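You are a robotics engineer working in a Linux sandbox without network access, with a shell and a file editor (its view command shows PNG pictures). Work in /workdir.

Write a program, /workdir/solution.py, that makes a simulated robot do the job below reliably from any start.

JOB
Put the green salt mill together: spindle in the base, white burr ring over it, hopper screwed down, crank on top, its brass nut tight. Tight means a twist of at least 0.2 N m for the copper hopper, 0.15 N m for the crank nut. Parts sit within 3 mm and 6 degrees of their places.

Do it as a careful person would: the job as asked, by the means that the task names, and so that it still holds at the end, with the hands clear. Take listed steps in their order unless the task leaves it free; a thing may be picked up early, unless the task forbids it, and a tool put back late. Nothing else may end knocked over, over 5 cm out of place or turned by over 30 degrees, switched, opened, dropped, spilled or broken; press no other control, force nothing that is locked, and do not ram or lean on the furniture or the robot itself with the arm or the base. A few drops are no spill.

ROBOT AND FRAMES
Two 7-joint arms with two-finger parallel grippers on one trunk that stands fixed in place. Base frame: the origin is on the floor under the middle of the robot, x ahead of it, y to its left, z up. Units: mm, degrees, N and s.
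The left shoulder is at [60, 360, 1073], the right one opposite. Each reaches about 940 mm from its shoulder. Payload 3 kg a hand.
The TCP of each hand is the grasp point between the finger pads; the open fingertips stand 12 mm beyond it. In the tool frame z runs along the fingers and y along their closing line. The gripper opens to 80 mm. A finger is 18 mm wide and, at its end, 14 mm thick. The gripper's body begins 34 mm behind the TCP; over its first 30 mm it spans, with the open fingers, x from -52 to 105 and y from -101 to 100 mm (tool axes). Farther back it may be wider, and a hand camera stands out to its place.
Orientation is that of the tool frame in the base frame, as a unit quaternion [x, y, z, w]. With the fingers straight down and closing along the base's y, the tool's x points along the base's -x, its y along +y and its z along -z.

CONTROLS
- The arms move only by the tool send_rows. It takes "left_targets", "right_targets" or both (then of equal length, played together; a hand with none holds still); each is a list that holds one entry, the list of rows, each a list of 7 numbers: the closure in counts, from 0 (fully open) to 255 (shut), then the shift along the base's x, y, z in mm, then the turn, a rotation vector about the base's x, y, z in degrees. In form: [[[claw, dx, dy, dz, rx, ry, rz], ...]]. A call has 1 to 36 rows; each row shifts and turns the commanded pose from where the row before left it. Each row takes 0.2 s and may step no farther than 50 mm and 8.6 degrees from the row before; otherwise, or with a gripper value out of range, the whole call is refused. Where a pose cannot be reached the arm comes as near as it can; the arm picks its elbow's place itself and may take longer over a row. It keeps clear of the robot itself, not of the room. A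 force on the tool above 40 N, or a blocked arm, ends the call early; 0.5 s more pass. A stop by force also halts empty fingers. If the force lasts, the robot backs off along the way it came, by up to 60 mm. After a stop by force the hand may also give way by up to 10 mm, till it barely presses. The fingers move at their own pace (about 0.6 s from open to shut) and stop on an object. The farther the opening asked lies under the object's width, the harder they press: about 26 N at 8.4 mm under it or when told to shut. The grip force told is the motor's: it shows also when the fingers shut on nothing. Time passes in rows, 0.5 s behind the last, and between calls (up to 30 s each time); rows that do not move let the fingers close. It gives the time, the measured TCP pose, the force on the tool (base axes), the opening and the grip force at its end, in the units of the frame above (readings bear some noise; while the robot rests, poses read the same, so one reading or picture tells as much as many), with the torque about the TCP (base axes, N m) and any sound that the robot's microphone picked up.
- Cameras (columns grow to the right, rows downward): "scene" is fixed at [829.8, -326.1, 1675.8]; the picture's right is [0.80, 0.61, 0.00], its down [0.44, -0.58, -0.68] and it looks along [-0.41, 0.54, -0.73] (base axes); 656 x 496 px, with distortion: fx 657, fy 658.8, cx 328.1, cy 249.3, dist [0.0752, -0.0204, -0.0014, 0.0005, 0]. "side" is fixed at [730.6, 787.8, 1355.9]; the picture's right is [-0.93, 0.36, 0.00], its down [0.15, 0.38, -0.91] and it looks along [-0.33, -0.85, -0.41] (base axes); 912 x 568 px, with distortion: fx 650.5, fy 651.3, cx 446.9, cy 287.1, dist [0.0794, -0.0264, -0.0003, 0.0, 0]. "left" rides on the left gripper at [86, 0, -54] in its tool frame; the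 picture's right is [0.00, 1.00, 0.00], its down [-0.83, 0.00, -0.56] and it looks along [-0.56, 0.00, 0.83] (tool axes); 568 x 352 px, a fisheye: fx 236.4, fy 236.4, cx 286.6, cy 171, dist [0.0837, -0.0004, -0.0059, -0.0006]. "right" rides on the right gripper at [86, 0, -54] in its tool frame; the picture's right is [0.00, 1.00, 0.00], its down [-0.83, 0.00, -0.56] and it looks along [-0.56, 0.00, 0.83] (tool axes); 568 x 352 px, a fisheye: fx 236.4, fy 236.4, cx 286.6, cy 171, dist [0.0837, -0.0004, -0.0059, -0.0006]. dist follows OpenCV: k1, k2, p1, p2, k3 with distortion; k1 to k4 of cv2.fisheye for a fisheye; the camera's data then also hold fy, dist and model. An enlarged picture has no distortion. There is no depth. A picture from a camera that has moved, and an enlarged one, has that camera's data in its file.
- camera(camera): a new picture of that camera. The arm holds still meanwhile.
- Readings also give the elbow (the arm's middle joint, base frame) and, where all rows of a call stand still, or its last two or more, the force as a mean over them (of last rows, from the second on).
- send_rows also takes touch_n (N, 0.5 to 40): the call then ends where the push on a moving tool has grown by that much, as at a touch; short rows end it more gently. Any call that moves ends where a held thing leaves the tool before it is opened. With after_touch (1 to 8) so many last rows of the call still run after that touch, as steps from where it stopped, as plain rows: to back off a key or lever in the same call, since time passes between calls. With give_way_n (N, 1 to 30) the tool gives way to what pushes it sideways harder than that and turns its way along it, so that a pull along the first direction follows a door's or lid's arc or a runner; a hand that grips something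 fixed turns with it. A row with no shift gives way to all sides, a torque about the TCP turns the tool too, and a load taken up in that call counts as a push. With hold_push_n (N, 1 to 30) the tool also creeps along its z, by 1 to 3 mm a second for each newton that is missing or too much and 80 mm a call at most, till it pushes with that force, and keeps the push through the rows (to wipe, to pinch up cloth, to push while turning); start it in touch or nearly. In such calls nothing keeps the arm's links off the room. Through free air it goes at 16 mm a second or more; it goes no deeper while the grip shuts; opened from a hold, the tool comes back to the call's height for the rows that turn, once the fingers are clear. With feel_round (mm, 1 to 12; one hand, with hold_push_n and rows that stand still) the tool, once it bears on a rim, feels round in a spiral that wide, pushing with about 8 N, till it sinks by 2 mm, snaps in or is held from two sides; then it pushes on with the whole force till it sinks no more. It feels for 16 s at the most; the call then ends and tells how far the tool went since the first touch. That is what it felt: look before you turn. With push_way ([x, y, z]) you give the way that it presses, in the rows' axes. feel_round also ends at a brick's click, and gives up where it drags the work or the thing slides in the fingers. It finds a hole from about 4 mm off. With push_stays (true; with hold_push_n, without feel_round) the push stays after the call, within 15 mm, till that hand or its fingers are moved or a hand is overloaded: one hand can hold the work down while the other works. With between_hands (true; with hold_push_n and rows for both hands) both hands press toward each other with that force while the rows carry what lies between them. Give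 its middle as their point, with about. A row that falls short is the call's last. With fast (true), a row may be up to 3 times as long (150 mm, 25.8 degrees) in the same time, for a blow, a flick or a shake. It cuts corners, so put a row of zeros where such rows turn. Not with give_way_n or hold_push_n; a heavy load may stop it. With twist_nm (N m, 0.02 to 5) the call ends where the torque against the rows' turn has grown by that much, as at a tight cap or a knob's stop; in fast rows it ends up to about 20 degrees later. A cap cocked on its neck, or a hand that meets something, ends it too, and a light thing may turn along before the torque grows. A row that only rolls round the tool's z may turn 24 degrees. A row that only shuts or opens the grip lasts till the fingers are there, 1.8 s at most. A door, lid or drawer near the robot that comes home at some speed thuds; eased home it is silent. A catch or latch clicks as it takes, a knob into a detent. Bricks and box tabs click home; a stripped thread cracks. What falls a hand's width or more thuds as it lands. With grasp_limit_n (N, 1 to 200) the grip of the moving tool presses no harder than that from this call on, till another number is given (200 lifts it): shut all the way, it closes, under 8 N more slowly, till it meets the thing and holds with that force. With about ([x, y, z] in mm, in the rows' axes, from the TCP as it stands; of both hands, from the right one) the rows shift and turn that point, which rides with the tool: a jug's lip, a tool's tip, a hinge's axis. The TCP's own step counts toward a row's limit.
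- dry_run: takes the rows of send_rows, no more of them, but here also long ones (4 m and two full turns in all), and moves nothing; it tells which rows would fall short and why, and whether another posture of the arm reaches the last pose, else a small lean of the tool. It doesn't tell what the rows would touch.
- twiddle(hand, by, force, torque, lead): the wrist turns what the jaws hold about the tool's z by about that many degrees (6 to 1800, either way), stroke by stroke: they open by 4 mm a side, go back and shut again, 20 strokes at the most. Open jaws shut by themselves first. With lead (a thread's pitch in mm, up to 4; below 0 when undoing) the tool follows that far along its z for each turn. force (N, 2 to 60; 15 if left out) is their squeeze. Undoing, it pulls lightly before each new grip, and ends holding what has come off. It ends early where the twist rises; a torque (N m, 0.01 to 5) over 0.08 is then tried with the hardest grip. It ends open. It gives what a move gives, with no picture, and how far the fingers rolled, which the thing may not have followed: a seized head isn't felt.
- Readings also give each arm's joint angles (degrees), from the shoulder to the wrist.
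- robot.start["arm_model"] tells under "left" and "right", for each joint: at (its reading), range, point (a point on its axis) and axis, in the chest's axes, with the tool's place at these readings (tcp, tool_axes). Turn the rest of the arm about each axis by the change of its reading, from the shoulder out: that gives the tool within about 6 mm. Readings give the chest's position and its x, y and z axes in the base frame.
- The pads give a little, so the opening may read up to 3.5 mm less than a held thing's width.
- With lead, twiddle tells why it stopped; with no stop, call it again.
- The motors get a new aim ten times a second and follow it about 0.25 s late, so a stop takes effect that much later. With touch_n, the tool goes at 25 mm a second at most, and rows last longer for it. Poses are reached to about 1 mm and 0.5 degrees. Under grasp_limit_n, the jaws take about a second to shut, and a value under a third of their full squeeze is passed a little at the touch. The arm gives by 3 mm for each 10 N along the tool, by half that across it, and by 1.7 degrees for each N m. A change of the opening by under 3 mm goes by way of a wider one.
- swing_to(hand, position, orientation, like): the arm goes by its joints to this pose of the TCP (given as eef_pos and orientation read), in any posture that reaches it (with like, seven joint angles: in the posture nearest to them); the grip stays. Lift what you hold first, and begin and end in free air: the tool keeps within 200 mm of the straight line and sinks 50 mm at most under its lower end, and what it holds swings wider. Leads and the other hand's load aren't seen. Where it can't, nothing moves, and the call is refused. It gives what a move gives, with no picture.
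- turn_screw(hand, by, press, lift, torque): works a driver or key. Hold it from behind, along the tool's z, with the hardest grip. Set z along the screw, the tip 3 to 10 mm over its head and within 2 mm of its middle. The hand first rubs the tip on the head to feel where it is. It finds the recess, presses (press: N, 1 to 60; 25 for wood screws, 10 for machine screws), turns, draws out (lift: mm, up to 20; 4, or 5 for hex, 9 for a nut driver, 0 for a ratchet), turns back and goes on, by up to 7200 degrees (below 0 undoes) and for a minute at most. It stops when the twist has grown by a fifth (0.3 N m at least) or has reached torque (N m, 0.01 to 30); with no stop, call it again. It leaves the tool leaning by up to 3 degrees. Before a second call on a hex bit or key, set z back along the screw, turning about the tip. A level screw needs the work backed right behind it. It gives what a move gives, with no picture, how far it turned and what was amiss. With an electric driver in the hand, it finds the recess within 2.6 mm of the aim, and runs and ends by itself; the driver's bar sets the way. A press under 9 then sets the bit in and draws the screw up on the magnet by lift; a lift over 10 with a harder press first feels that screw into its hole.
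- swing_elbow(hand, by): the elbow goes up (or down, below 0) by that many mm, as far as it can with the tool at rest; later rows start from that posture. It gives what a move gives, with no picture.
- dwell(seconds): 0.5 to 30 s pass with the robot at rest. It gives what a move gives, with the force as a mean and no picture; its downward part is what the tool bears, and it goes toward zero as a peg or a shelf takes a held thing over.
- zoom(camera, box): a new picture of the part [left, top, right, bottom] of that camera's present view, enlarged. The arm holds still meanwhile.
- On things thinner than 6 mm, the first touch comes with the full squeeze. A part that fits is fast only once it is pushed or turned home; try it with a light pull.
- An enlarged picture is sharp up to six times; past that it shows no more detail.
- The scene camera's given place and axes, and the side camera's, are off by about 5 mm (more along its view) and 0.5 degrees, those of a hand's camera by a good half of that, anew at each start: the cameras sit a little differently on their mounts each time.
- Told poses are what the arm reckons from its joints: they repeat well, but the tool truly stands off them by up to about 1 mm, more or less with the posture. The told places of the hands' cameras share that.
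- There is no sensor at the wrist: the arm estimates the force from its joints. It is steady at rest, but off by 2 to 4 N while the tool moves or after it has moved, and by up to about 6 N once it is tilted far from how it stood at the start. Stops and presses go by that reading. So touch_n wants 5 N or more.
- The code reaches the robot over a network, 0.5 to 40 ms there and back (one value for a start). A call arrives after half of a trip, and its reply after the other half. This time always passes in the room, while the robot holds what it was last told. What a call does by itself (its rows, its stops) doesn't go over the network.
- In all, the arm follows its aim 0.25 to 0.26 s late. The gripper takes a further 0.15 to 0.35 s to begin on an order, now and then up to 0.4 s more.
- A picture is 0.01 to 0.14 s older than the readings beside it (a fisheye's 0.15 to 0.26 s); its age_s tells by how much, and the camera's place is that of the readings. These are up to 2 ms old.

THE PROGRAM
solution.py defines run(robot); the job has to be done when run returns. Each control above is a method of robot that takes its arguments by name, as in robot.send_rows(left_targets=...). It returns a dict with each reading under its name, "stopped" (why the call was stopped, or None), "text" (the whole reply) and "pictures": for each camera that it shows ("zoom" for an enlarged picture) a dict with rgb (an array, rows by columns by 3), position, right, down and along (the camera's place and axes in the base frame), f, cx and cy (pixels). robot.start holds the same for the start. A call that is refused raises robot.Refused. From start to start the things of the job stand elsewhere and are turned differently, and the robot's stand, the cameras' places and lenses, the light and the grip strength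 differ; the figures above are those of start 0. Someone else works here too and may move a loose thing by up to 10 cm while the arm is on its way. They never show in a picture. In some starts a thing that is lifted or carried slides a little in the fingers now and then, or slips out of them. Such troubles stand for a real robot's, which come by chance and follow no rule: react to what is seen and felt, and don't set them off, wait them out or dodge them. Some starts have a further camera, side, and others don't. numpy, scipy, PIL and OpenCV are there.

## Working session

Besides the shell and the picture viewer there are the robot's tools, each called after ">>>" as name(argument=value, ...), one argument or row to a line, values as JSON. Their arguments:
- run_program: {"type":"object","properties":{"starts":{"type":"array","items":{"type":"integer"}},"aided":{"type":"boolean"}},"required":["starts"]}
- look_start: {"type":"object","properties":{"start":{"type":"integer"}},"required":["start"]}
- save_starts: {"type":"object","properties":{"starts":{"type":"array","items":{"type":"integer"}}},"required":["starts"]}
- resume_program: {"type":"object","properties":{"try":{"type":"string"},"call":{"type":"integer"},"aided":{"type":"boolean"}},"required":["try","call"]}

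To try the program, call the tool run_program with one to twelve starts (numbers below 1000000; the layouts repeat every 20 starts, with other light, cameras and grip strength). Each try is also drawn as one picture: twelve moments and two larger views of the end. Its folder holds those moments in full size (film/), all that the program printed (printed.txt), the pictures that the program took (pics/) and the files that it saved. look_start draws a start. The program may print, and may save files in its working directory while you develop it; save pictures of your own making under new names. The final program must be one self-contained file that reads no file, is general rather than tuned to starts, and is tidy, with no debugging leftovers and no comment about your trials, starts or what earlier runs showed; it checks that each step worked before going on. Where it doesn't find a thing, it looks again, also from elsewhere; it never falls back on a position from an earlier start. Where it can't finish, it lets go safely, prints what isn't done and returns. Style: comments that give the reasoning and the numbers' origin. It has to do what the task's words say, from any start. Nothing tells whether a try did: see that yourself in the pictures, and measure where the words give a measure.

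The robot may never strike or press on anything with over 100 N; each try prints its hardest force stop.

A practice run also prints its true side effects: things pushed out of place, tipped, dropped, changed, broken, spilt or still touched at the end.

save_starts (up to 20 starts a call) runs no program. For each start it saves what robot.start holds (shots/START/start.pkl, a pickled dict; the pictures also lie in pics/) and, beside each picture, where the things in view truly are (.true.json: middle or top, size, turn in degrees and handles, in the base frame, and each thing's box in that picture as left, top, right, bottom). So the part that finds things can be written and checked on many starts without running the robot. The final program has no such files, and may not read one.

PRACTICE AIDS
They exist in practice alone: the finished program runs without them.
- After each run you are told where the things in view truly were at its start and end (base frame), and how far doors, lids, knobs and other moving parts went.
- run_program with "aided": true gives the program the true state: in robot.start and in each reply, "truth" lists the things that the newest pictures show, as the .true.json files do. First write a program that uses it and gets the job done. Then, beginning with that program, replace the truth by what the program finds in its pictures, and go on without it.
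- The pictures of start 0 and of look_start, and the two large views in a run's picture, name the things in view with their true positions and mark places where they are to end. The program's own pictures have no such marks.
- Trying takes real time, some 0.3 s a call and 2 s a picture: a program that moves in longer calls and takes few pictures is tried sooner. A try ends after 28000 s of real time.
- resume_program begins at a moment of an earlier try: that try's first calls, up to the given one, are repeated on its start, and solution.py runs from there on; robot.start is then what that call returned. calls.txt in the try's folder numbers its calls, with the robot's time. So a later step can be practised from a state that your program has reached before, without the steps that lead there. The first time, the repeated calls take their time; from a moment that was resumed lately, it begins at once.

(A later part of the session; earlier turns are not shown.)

View /workdir/v/m1.png

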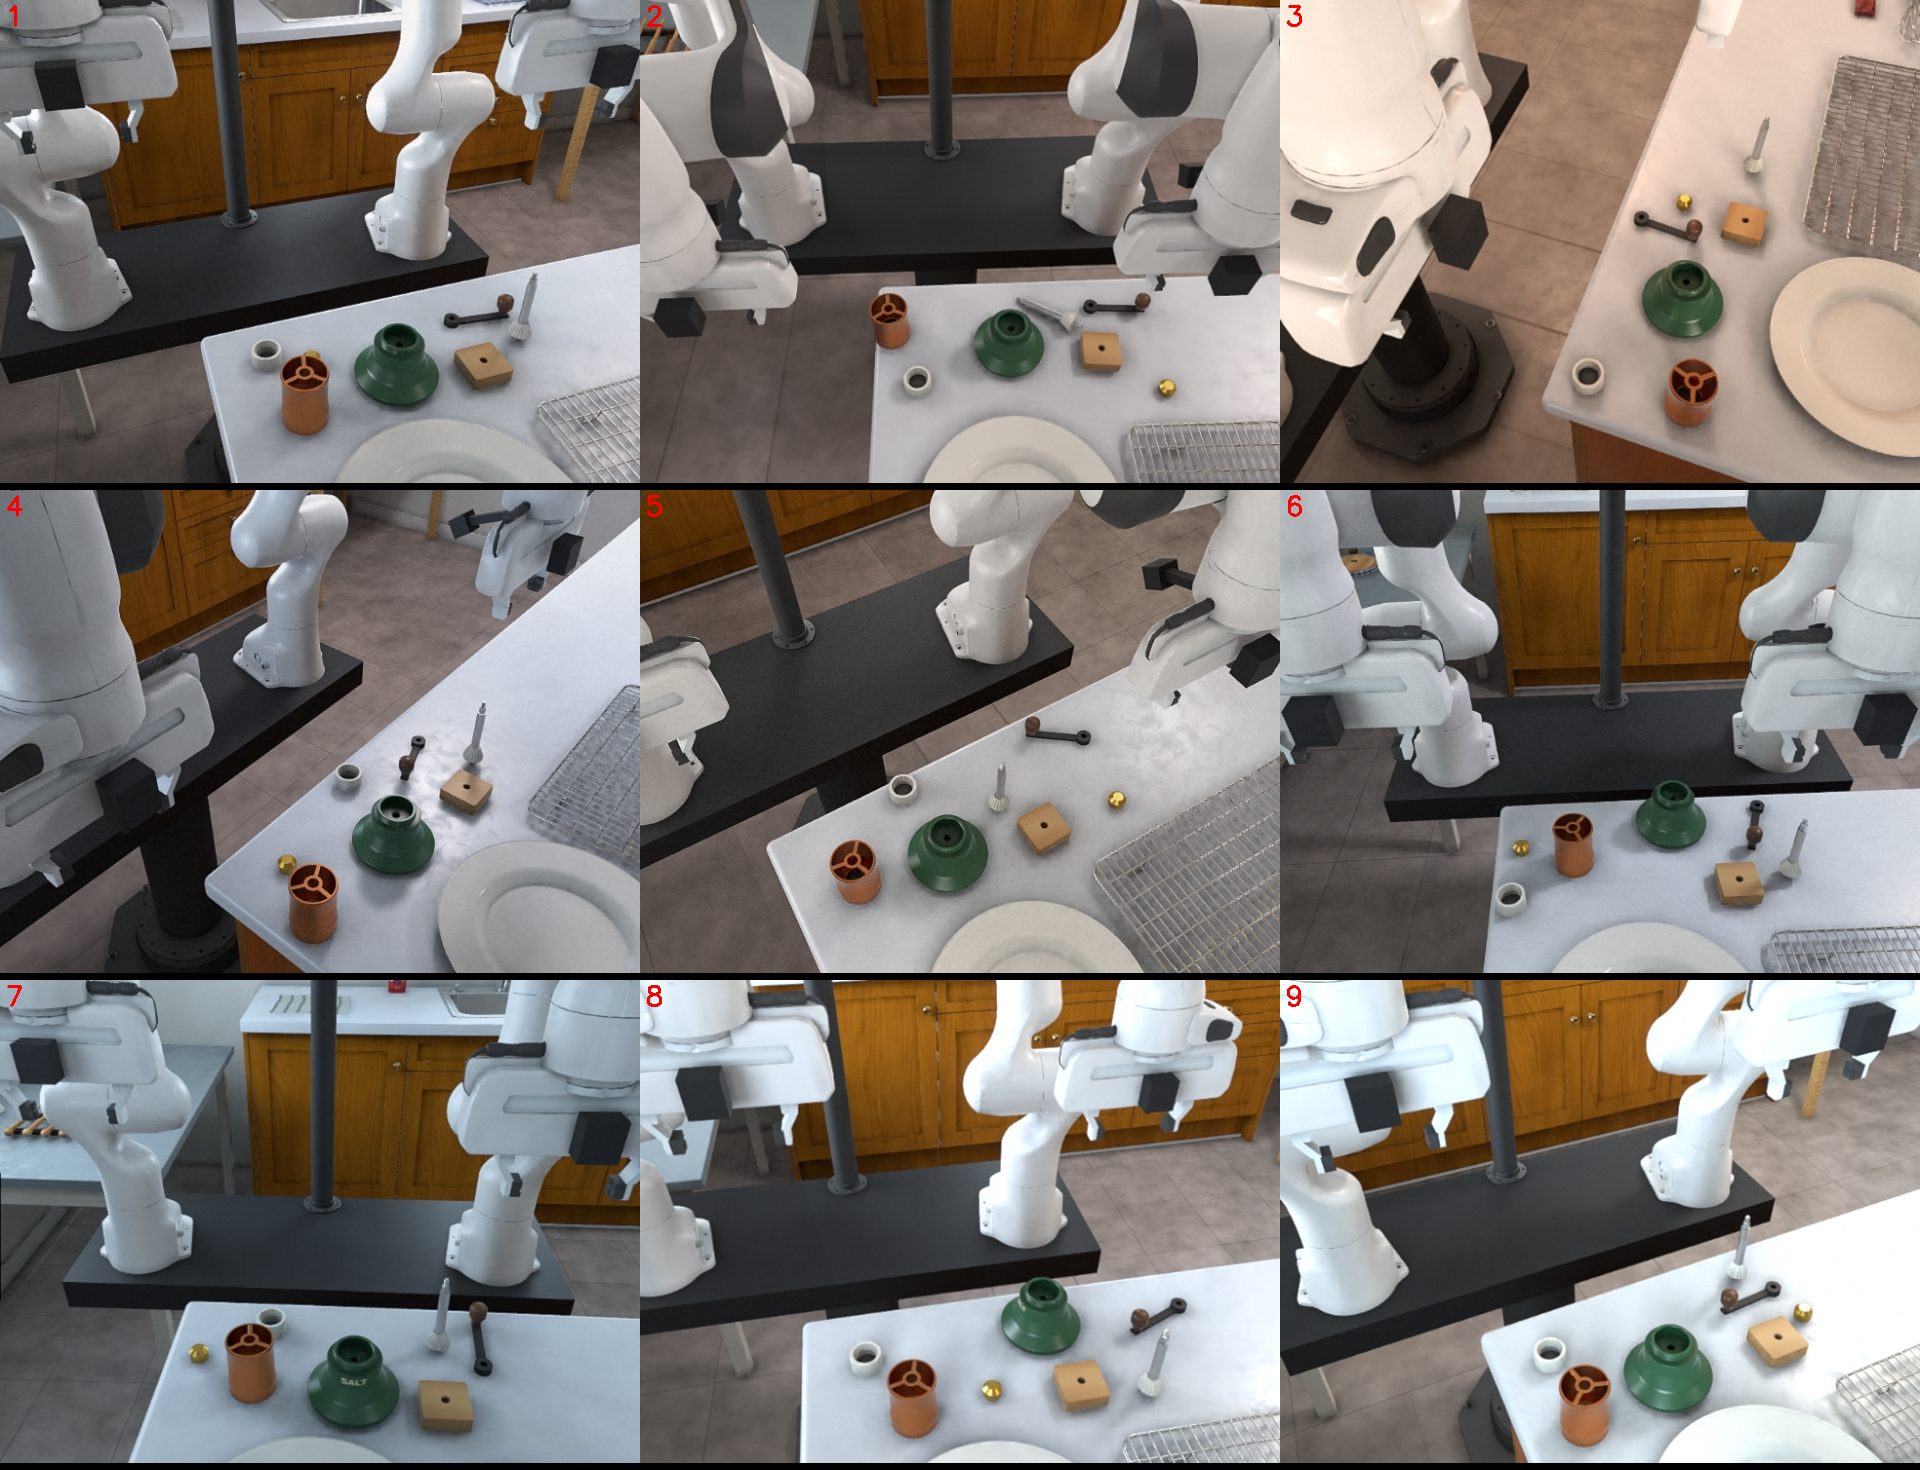

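View /workdir/v/m2.png

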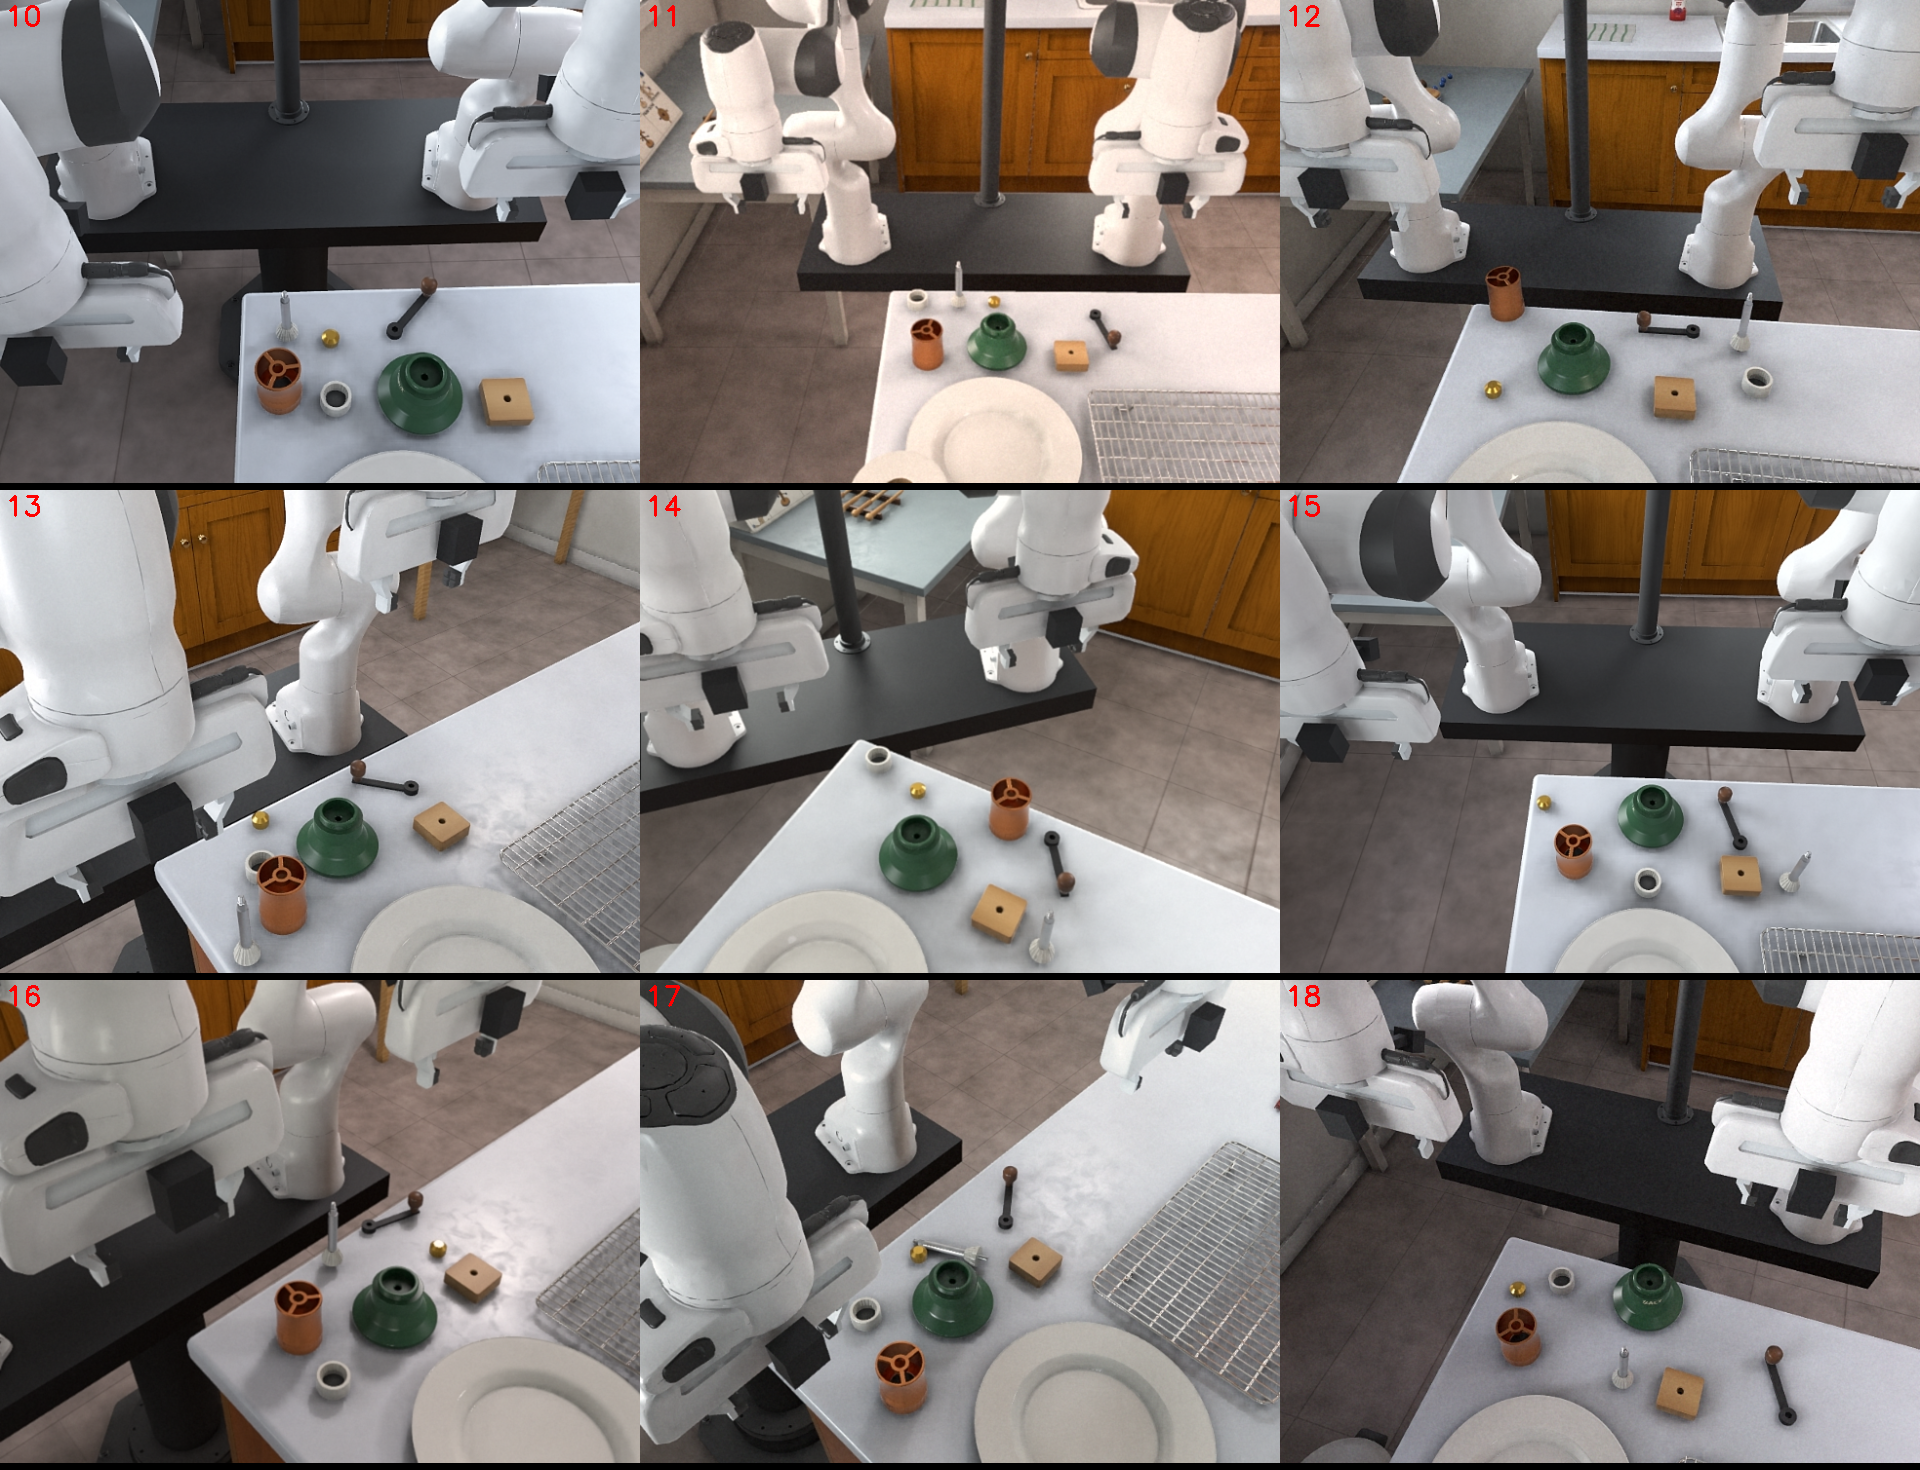

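```bash
cd /workdir; cat > solution.py <<'E'
import numpy as np, cv2, pickle
from scipy.spatial.transform import Rotation as Rot
def proj(p,X):
    d=np.asarray(X,float)-p['position']
    c=np.array([d@p['right'],d@p['down'],d@p['along']])
    K=np.array([[p['f'],0,p['cx']],[0,p.get('fy',p['f']),p['cy']],[0,0,1.]])
    if p.get('model')=='fisheye':
        return cv2.fisheye.projectPoints(c.reshape(1,1,3),np.zeros(3),np.zeros(3),K,np.array(p['dist']))[0].ravel()
    return cv2.projectPoints(c.reshape(1,1,3),np.zeros(3),np.zeros(3),K,np.array(p.get('dist',np.zeros(5))))[0].ravel()
def run(robot):
    s=robot.start
    print(s['truth'])
    T={t['name']:t for t in s['truth']}
    for cam in ('side',):
      p=s['pictures'][cam]
      for n in ['salt mill base','burr spindle','burr ring','copper hopper','mill crank','crank nut']:
        u=proj(p,T[n]['centre']); h=55
        r=robot.zoom(camera=cam,box=[int(u[0]-h),int(u[1]-h),int(u[0]+h),int(u[1]+h)])
        z=r['pictures']['zoom']
        print(n,{k:(v.shape if k=='rgb' else v) for k,v in z.items()})
    print(r['text'])
    cur=s
    for n in ['salt mill base','burr spindle','burr ring','copper hopper','mill crank','crank nut']:
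        c=np.array(T[n]['centre']); top=T[n]['foot_top_z'][1]
        tgt=np.array([c[0]+30,c[1],max(top+40,1060)])
        pos=np.array(cur['left_eef_pos'])
        for w in ([tgt[0],tgt[1],1120],tgt):
            d=np.array(w)-pos; k=int(np.ceil(np.linalg.norm(d)/45))
            cur=robot.send_rows(left_targets=[[[0,*(d/k),0,0,0]]*k]); pos=np.array(cur['left_eef_pos'])
        print(cur['text'],list(cur['pictures']))
        r=robot.camera(camera='left'); p=r['pictures']['left']
        u=proj(p,c); h=55 if 'base' not in n else 70
        r=robot.zoom(camera='left',box=[int(u[0]-h),int(u[1]-h),int(u[0]+h),int(u[1]+h)])
        z=r['pictures']['zoom']
        print(n,{k:(v.shape if k=='rgb' else v) for k,v in z.items()})
        cur=robot.send_rows(left_targets=[[[0,0,0,(1120-pos[2])/2,0,0,0]]*2])
E
```

```text
(no output)
```

>>> run_program(
  starts=[0],
  aided=true,
)

```text
start 0: the program ran to its end; ended at 20 s after 36 calls; force stops 0; side effects: none; picture: runs/002_start0/film.png
truly, at the start (base frame, mm): salt mill base middle [527.0, 154.0, 953.0], turned -92.0 degrees; burr spindle middle [494.0, 262.0, 976.0], turned -29.0 degrees; burr ring middle [514.0, 5.0, 929.0], turned 69.0 degrees; mill crank middle [436.0, 176.0, 937.0], turned -89.0 degrees; copper hopper middle [589.0, 11.0, 955.0], turned 10.0 degrees; crank nut middle [603.0, 340.0, 926.0], turned -10.0 degrees; spindle block middle [597.0, 275.0, 928.0], turned -90.0 degrees
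truly, at the end (base frame, mm): salt mill base middle [527.0, 154.0, 953.0], turned -92.0 degrees; burr spindle middle [494.0, 262.0, 976.0], turned -29.0 degrees; burr ring middle [514.0, 5.0, 929.0], turned 69.0 degrees; mill crank middle [436.0, 176.0, 937.0], turned -89.0 degrees; copper hopper middle [589.0, 11.0, 955.0], turned 10.0 degrees; crank nut middle [603.0, 340.0, 926.0], turned -10.0 degrees; spindle block middle [597.0, 275.0, 928.0], turned -90.0 degrees; cooling rack middle [805.0, 490.0, 927.0], turned -90.0 degrees; dinner plate middle [795.0, 130.0, 930.0], turned -90.0 degrees
truly, parts that move: end drawer slides from 0 (shut) to 400 (open) mm: 0 at the start, 0 to 0 on the way, 0 at the end; linen drawer slides from 0 (shut) to 400 (open) mm: 0 at the start, 0 to 0 on the way, 0 at the end
of: [270.0, -80.0]
chest position: [-0.1, -0.1, 1073.2]
chest axes: [[1.0, 0.0, 0.0001], [0.0, 1.0, 0.0], [-0.0001, 0.0, 1.0]] []
copper hopper {'position': array([ 532.4,   10.8, 1114.9]), 'right': array([-2.0e-04,  1.0e+00,  1.3e-03]), 'down': array([ 8.275e-01, -6.000e-04,  5.615e-01]), 'along': array([ 0.5615,  0.0012, -0.8275]), 'f': 1124.1, 'cx': 287.3, 'cy': 596.2, 'age_s': 0.168, 'rgb': (568, 568, 3)}
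time_s: 15.6
left_eef_pos: [466.0, 176.5, 1060.6]
left_orientation: [0.0, 1.0, 0.0, 0.0]
left_wrist_force: [-0.8, -0.7, 0.9]
left_ft_torque: [0.0, 0.03, 0.29]
left_width: 80.0
left_grip_force: 0.1
left_joint angles: [9.8, -17.2, 13.8, 138.4, 4.8, 58.5, 20.5]
left_elbow: [39.9, 344.0, 1399.0]
right_eef_pos: [549.3, -185.4, 1202.2]
right_orientation: [0.0, 1.0, 0.0, 0.0]
right_wrist_force: [0.0, 0.9, 1.2]
right_ft_torque: [0.1, 0.1, 0.03]
right_width: 80.0
right_grip_force: 0.0
right_joint angles: [14.1, -7.8, 5.1, 108.1, 0.7, 79.6, 19.1]
right_elbow: [95.9, -343.1, 1396.8]
left joints allow a turn about the tool's z of: [240.0, -140.0]
chest position: [-0.2, -0.1, 1073.2]
chest axes: [[1.0, 0.0, 0.0002], [0.0, 1.0, 0.0], [-0.0002, 0.0, 1.0]] []
mill crank {'position': array([ 379.6,  176.3, 1115. ]), 'right': array([-2.e-04,  1.e+00,  8.e-04]), 'down': array([ 8.278e-01, -3.000e-04,  5.610e-01]), 'along': array([ 5.610e-01,  8.000e-04, -8.278e-01]), 'f': 1106.4, 'cx': 292.2, 'cy': 633.3, 'age_s': 0.182, 'rgb': (568, 568, 3)}
time_s: 19.2
left_eef_pos: [632.1, 339.8, 1059.5]
left_orientation: [0.0, 1.0, 0.0, 0.0]
left_wrist_force: [-1.3, -0.4, 1.0]
left_ft_torque: [0.11, 0.08, 0.13]
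left_width: 80.0
left_grip_force: 0.1
left_joint angles: [0.3, 4.9, 1.8, 114.2, -0.1, 60.9, 2.1]
left_elbow: [169.0, 357.1, 1381.1]
right_eef_pos: [549.4, -185.4, 1202.2]
right_orientation: [0.0, 1.0, 0.0, 0.0]
right_wrist_force: [0.0, 0.6, 1.0]
right_ft_torque: [0.1, 0.25, -0.13]
right_width: 80.0
right_grip_force: 0.0
right_joint angles: [14.1, -7.8, 5.1, 108.1, 0.7, 79.6, 19.1]
right_elbow: [95.9, -343.1, 1396.8]
left joints allow a turn about the tool's z of: [210.0, -110.0]
chest position: [-0.1, -0.2, 1073.2]
chest axes: [[1.0, 0.0, 0.0001], [0.0, 1.0, 0.0001], [-0.0001, -0.0001, 1.0]] []
crank nut {'position': array([ 545.6,  339.8, 1113.6]), 'right': array([-3.e-04,  1.e+00,  8.e-04]), 'down': array([ 8.274e-01, -4.000e-04,  5.616e-01]), 'along': array([ 5.616e-01,  8.000e-04, -8.274e-01]), 'f': 1099.9, 'cx': 286.9, 'cy': 646.8, 'age_s': 0.153, 'rgb': (568, 568, 3)}
```

>>> look_start(
  start=17,
)

```text
time_s: 0.0
left_eef_pos: [577.4, 370.1, 1202.1]
left_orientation: [0.0, 1.0, 0.0, 0.0]
left_wrist_force: [0.0, 0.0, 0.0]
left_ft_torque: [0.0, 0.0, 0.0]
left_width: 80.2
left_grip_force: 0.0
left_joint angles: [-0.5, -8.2, -0.6, 108.6, -0.1, 79.6, -1.1]
left_elbow: [96.9, 361.1, 1398.1]
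right_eef_pos: [561.3, -156.2, 1186.1]
right_orientation: [0.0, 1.0, 0.0, 0.0]
right_wrist_force: [0.0, 0.0, 0.0]
right_ft_torque: [0.0, 0.0, 0.0]
right_width: 80.2
right_grip_force: 0.0
right_joint angles: [17.2, -4.0, 4.8, 106.2, 0.3, 77.8, 21.9]
right_elbow: [115.0, -336.1, 1393.9]
chest position: [-0.0, 0.0, 1073.0]
chest axes: [[1.0, -0.0002, 0.0], [0.0002, 1.0, 0.0], [0.0, 0.0, 1.0]]
pictures: runs/003_start17/pics/000_scene.png, runs/003_start17/pics/000_right.png, runs/003_start17/pics/000_left.png, runs/003_start17/pics/000_side.png
```

```bash
cd /workdir; ls runs/002_start0 runs/002_start0/pics; head -c 5000 runs/002_start0/printed.txt; cat runs/002_start0/calls.txt | head -20
python3 - <<'E'
import cv2,glob,numpy as np
fs=sorted(glob.glob('runs/002_start0/pics/*zoom*.png'))
ims=[cv2.resize(cv2.imread(f),(568,568)) for f in fs]
cv2.imwrite('v/a.png',np.vstack([np.hstack(ims[0:3]),np.hstack(ims[3:6])]))
cv2.imwrite('v/b.png',np.vstack([np.hstack(ims[6:9]),np.hstack(ims[9:12])]))
E
```

```text
runs/002_start0:
calls.txt
film
film.png
pics
printed.txt
solution.py

runs/002_start0/pics:
000_left.json
000_left.png
000_right.json
000_right.png
000_scene.json
000_scene.png
000_side.json
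000_side.png
001_zoom.json
001_zoom.png
002_zoom.json
002_zoom.png
003_zoom.json
003_zoom.png
004_zoom.json
004_zoom.png
005_zoom.json
005_zoom.png
006_zoom.json
006_zoom.png
009_left.json
009_left.png
010_zoom.json
010_zoom.png
015_left.json
015_left.png
016_zoom.json
016_zoom.png
020_left.json
020_left.png
021_zoom.json
021_zoom.png
026_left.json
026_left.png
027_zoom.json
027_zoom.png
031_left.json
031_left.png
032_zoom.json
032_zoom.png
037_left.json
037_left.png
038_zoom.json
038_zoom.png
[{'name': 'salt mill base', 'centre': [527.0, 154.0, 953.0], 'size': [110.0, 110.0, 70.0], 'yaw': -92.0, 'tilt': 0, 'foot_top_z': [918.0, 988.0]}, {'name': 'burr spindle', 'centre': [494.0, 262.0, 976.0], 'size': [30.0, 30.0, 117.0], 'yaw': -29.0, 'tilt': 0, 'foot_top_z': [918.0, 1035.0]}, {'name': 'burr ring', 'centre': [514.0, 5.0, 929.0], 'size': [40.0, 40.0, 22.0], 'yaw': 69.0, 'tilt': 0, 'foot_top_z': [918.0, 940.0]}, {'name': 'mill crank', 'centre': [436.0, 176.0, 937.0], 'size': [101.0, 23.0, 38.0], 'yaw': -89.0, 'tilt': 0, 'foot_top_z': [918.0, 956.0]}, {'name': 'copper hopper', 'centre': [589.0, 11.0, 955.0], 'size': [58.0, 58.0, 74.0], 'yaw': 10.0, 'tilt': 0, 'foot_top_z': [918.0, 992.0]}, {'name': 'crank nut', 'centre': [603.0, 340.0, 926.0], 'size': [24.0, 24.0, 17.0], 'yaw': -10.0, 'tilt': 0, 'foot_top_z': [918.0, 935.0]}, {'name': 'spindle block', 'centre': [597.0, 275.0, 928.0], 'size': [56.0, 56.0, 20.0], 'yaw': -90.0, 'tilt': 0, 'foot_top_z': [918.0, 938.0]}]
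salt mill base {'position': array([ 730.6,  787.8, 1355.9]), 'right': array([-0.9337,  0.3581,  0.    ]), 'down': array([ 0.1464,  0.3816, -0.9127]), 'along': array([-0.3268, -0.8521, -0.4087]), 'f': 3396.6, 'cx': 622.2, 'cy': -134.8, 'age_s': 0.029, 'rgb': (572, 912, 3)}
burr spindle {'position': array([ 730.6,  787.8, 1355.9]), 'right': array([-0.9337,  0.3581,  0.    ]), 'down': array([ 0.1464,  0.3816, -0.9127]), 'along': array([-0.3268, -0.8521, -0.4087]), 'f': 3404.0, 'cx': 293.4, 'cy': -265.5, 'age_s': 0.036, 'rgb': (572, 912, 3)}
burr ring {'position': array([ 730.6,  787.8, 1355.9]), 'right': array([-0.9337,  0.3581,  0.    ]), 'down': array([ 0.1464,  0.3816, -0.9127]), 'along': array([-0.3268, -0.8521, -0.4087]), 'f': 3389.2, 'cx': 746.4, 'cy': 67.9, 'age_s': 0.033, 'rgb': (572, 912, 3)}
copper hopper {'position': array([ 730.6,  787.8, 1355.9]), 'right': array([-0.9337,  0.3581,  0.    ]), 'down': array([ 0.1464,  0.3816, -0.9127]), 'along': array([-0.3268, -0.8521, -0.4087]), 'f': 3391.7, 'cx': 1026.5, 'cy': 99.1, 'age_s': 0.04, 'rgb': (572, 912, 3)}
mill crank {'position': array([ 730.6,  787.8, 1355.9]), 'right': array([-0.9337,  0.3581,  0.    ]), 'down': array([ 0.1464,  0.3816, -0.9127]), 'along': array([-0.3268, -0.8521, -0.4087]), 'f': 3396.6, 'cx': 215.9, 'cy': -166.0, 'age_s': 0.036, 'rgb': (572, 912, 3)}
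crank nut {'position': array([ 730.6,  787.8, 1355.9]), 'right': array([-0.9337,  0.3581,  0.    ]), 'down': array([ 0.1464,  0.3816, -0.9127]), 'along': array([-0.3268, -0.8521, -0.4087]), 'f': 3459.5, 'cx': 698.3, 'cy': -880.8, 'age_s': 0.033, 'rgb': (572, 912, 3)}
5.32 times; it has an f, cx and cy of its own
time_s: 2.7
left_eef_pos: [557.2, 154.4, 1060.2]
left_orientation: [0.0, 1.0, 0.0, 0.0]
left_wrist_force: [-1.1, -0.8, 1.6]
left_ft_torque: [0.14, -0.03, 0.21]
left_width: 80.0
left_grip_force: 0.0
left_joint angles: [9.0, -1.0, 13.5, 121.4, 0.3, 59.5, 22.3]
left_elbow: [131.1, 328.9, 1390.0]
right_eef_pos: [549.6, -185.6, 1202.4]
right_orientation: [0.0, 1.0, 0.0, 0.0]
right_wrist_force: [-0.4, 0.1, 0.8]
right_ft_torque: [0.02, 0.15, -0.13]
right_width: 80.0
right_grip_force: 0.1
right_joint angles: [14.1, -7.8, 5.1, 108.1, 0.7, 79.6, 19.1]
right_elbow: [96.1, -343.1, 1397.0]
left joints allow a turn about the tool's z of: [230.0, -90.0]
chest position: [-0.2, -0.1, 1073.2]
chest axes: [[1.0, 0.0, 0.0002], [0.0, 1.0, 0.0], [-0.0002, 0.0, 1.0]] []
salt mill base {'position': array([ 470.6,  154.4, 1114.3]), 'right': array([-1.e-04,  1.e+00,  9.e-04]), 'down': array([ 8.274e-01, -4.000e-04,  5.616e-01]), 'along': array([ 5.616e-01,  8.000e-04, -8.274e-01]), 'f': 861.8, 'cx': 290.6, 'cy': 537.1, 'age_s': 0.168, 'rgb': (568, 568, 3)}
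time_s: 5.6
left_eef_pos: [524.3, 262.1, 1075.3]
left_orientation: [0.0, 1.0, 0.0, 0.0]
left_wrist_force: [0.0, -0.7, 0.8]
left_ft_torque: [0.07, 0.0, 0.02]
left_width: 80.0
left_grip_force: 0.0
left_joint angles: [4.6, -12.7, 7.0, 132.1, 1.8, 60.6, 10.5]
left_elbow: [70.0, 349.0, 1399.1]
right_eef_pos: [549.9, -185.6, 1202.1]
right_orientation: [0.0, 1.0, 0.0, 0.0]
right_wrist_force: [1.7, 0.5, 0.9]
right_ft_torque: [0.19, 0.46, -0.01]
right_width: 80.0
right_grip_force: 0.0
right_joint angles: [14.1, -7.8, 5.1, 108.2, 0.7, 79.6, 19.1]
right_elbow: [96.1, -343.1, 1397.0]
left joints allow a turn about the tool's z of: [220.0, -110.0]
chest position: [0.2, -0.1, 1073.2]
chest axes: [[1.0, 0.0, -0.0002], [0.0, 1.0, 0.0], [0.0002, 0.0, 1.0]] []
burr spindle {'position': array([ 437.8,  262.3, 1129.5]), 'right': array([0.e+00, 1.e+00, 7.e-04]), 'down': array([ 8.279e-01, -4.000e-04,  5.610e-01]), 'along': array([ 5.610e-01,  6.000e-04, -8.279e-01]), 'f': 1128.6, 'cx': 287.0, 'cy': 586.7, 'age_s': 0.153, 'rgb': (568, 568, 3)}
time_s: 9.2
left_eef_pos: [544.4, 5.4, 1060.5]
left_orientation: [0.0, 1.0, 0.0, 0.0]
left_wrist_force: [-0.7, 0.2, 1.1]
left_ft_torque: [0.03, 0.0, 0.07]
left_width: 80.0
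left_grip_force: 0.0
left_joint angles: [16.5, 10.1, 20.9, 107.9, -4.0, 62.7, 38.9]
left_1 0.1 s zoom
2 0.1 s zoom
3 0.1 s zoom
4 0.2 s zoom
5 0.2 s zoom
6 0.2 s zoom
7 1.8 s send_rows
8 2.7 s send_rows
9 2.7 s camera
10 2.7 s zoom
11 3.6 s send_rows
12 4.8 s send_rows
13 5.6 s send_rows
14 5.6 s camera
15 5.7 s zoom
16 6.6 s send_rows
17 8.3 s send_rows
18 9.2 s send_rows
19 9.2 s camera
20 9.2 s zoom
```

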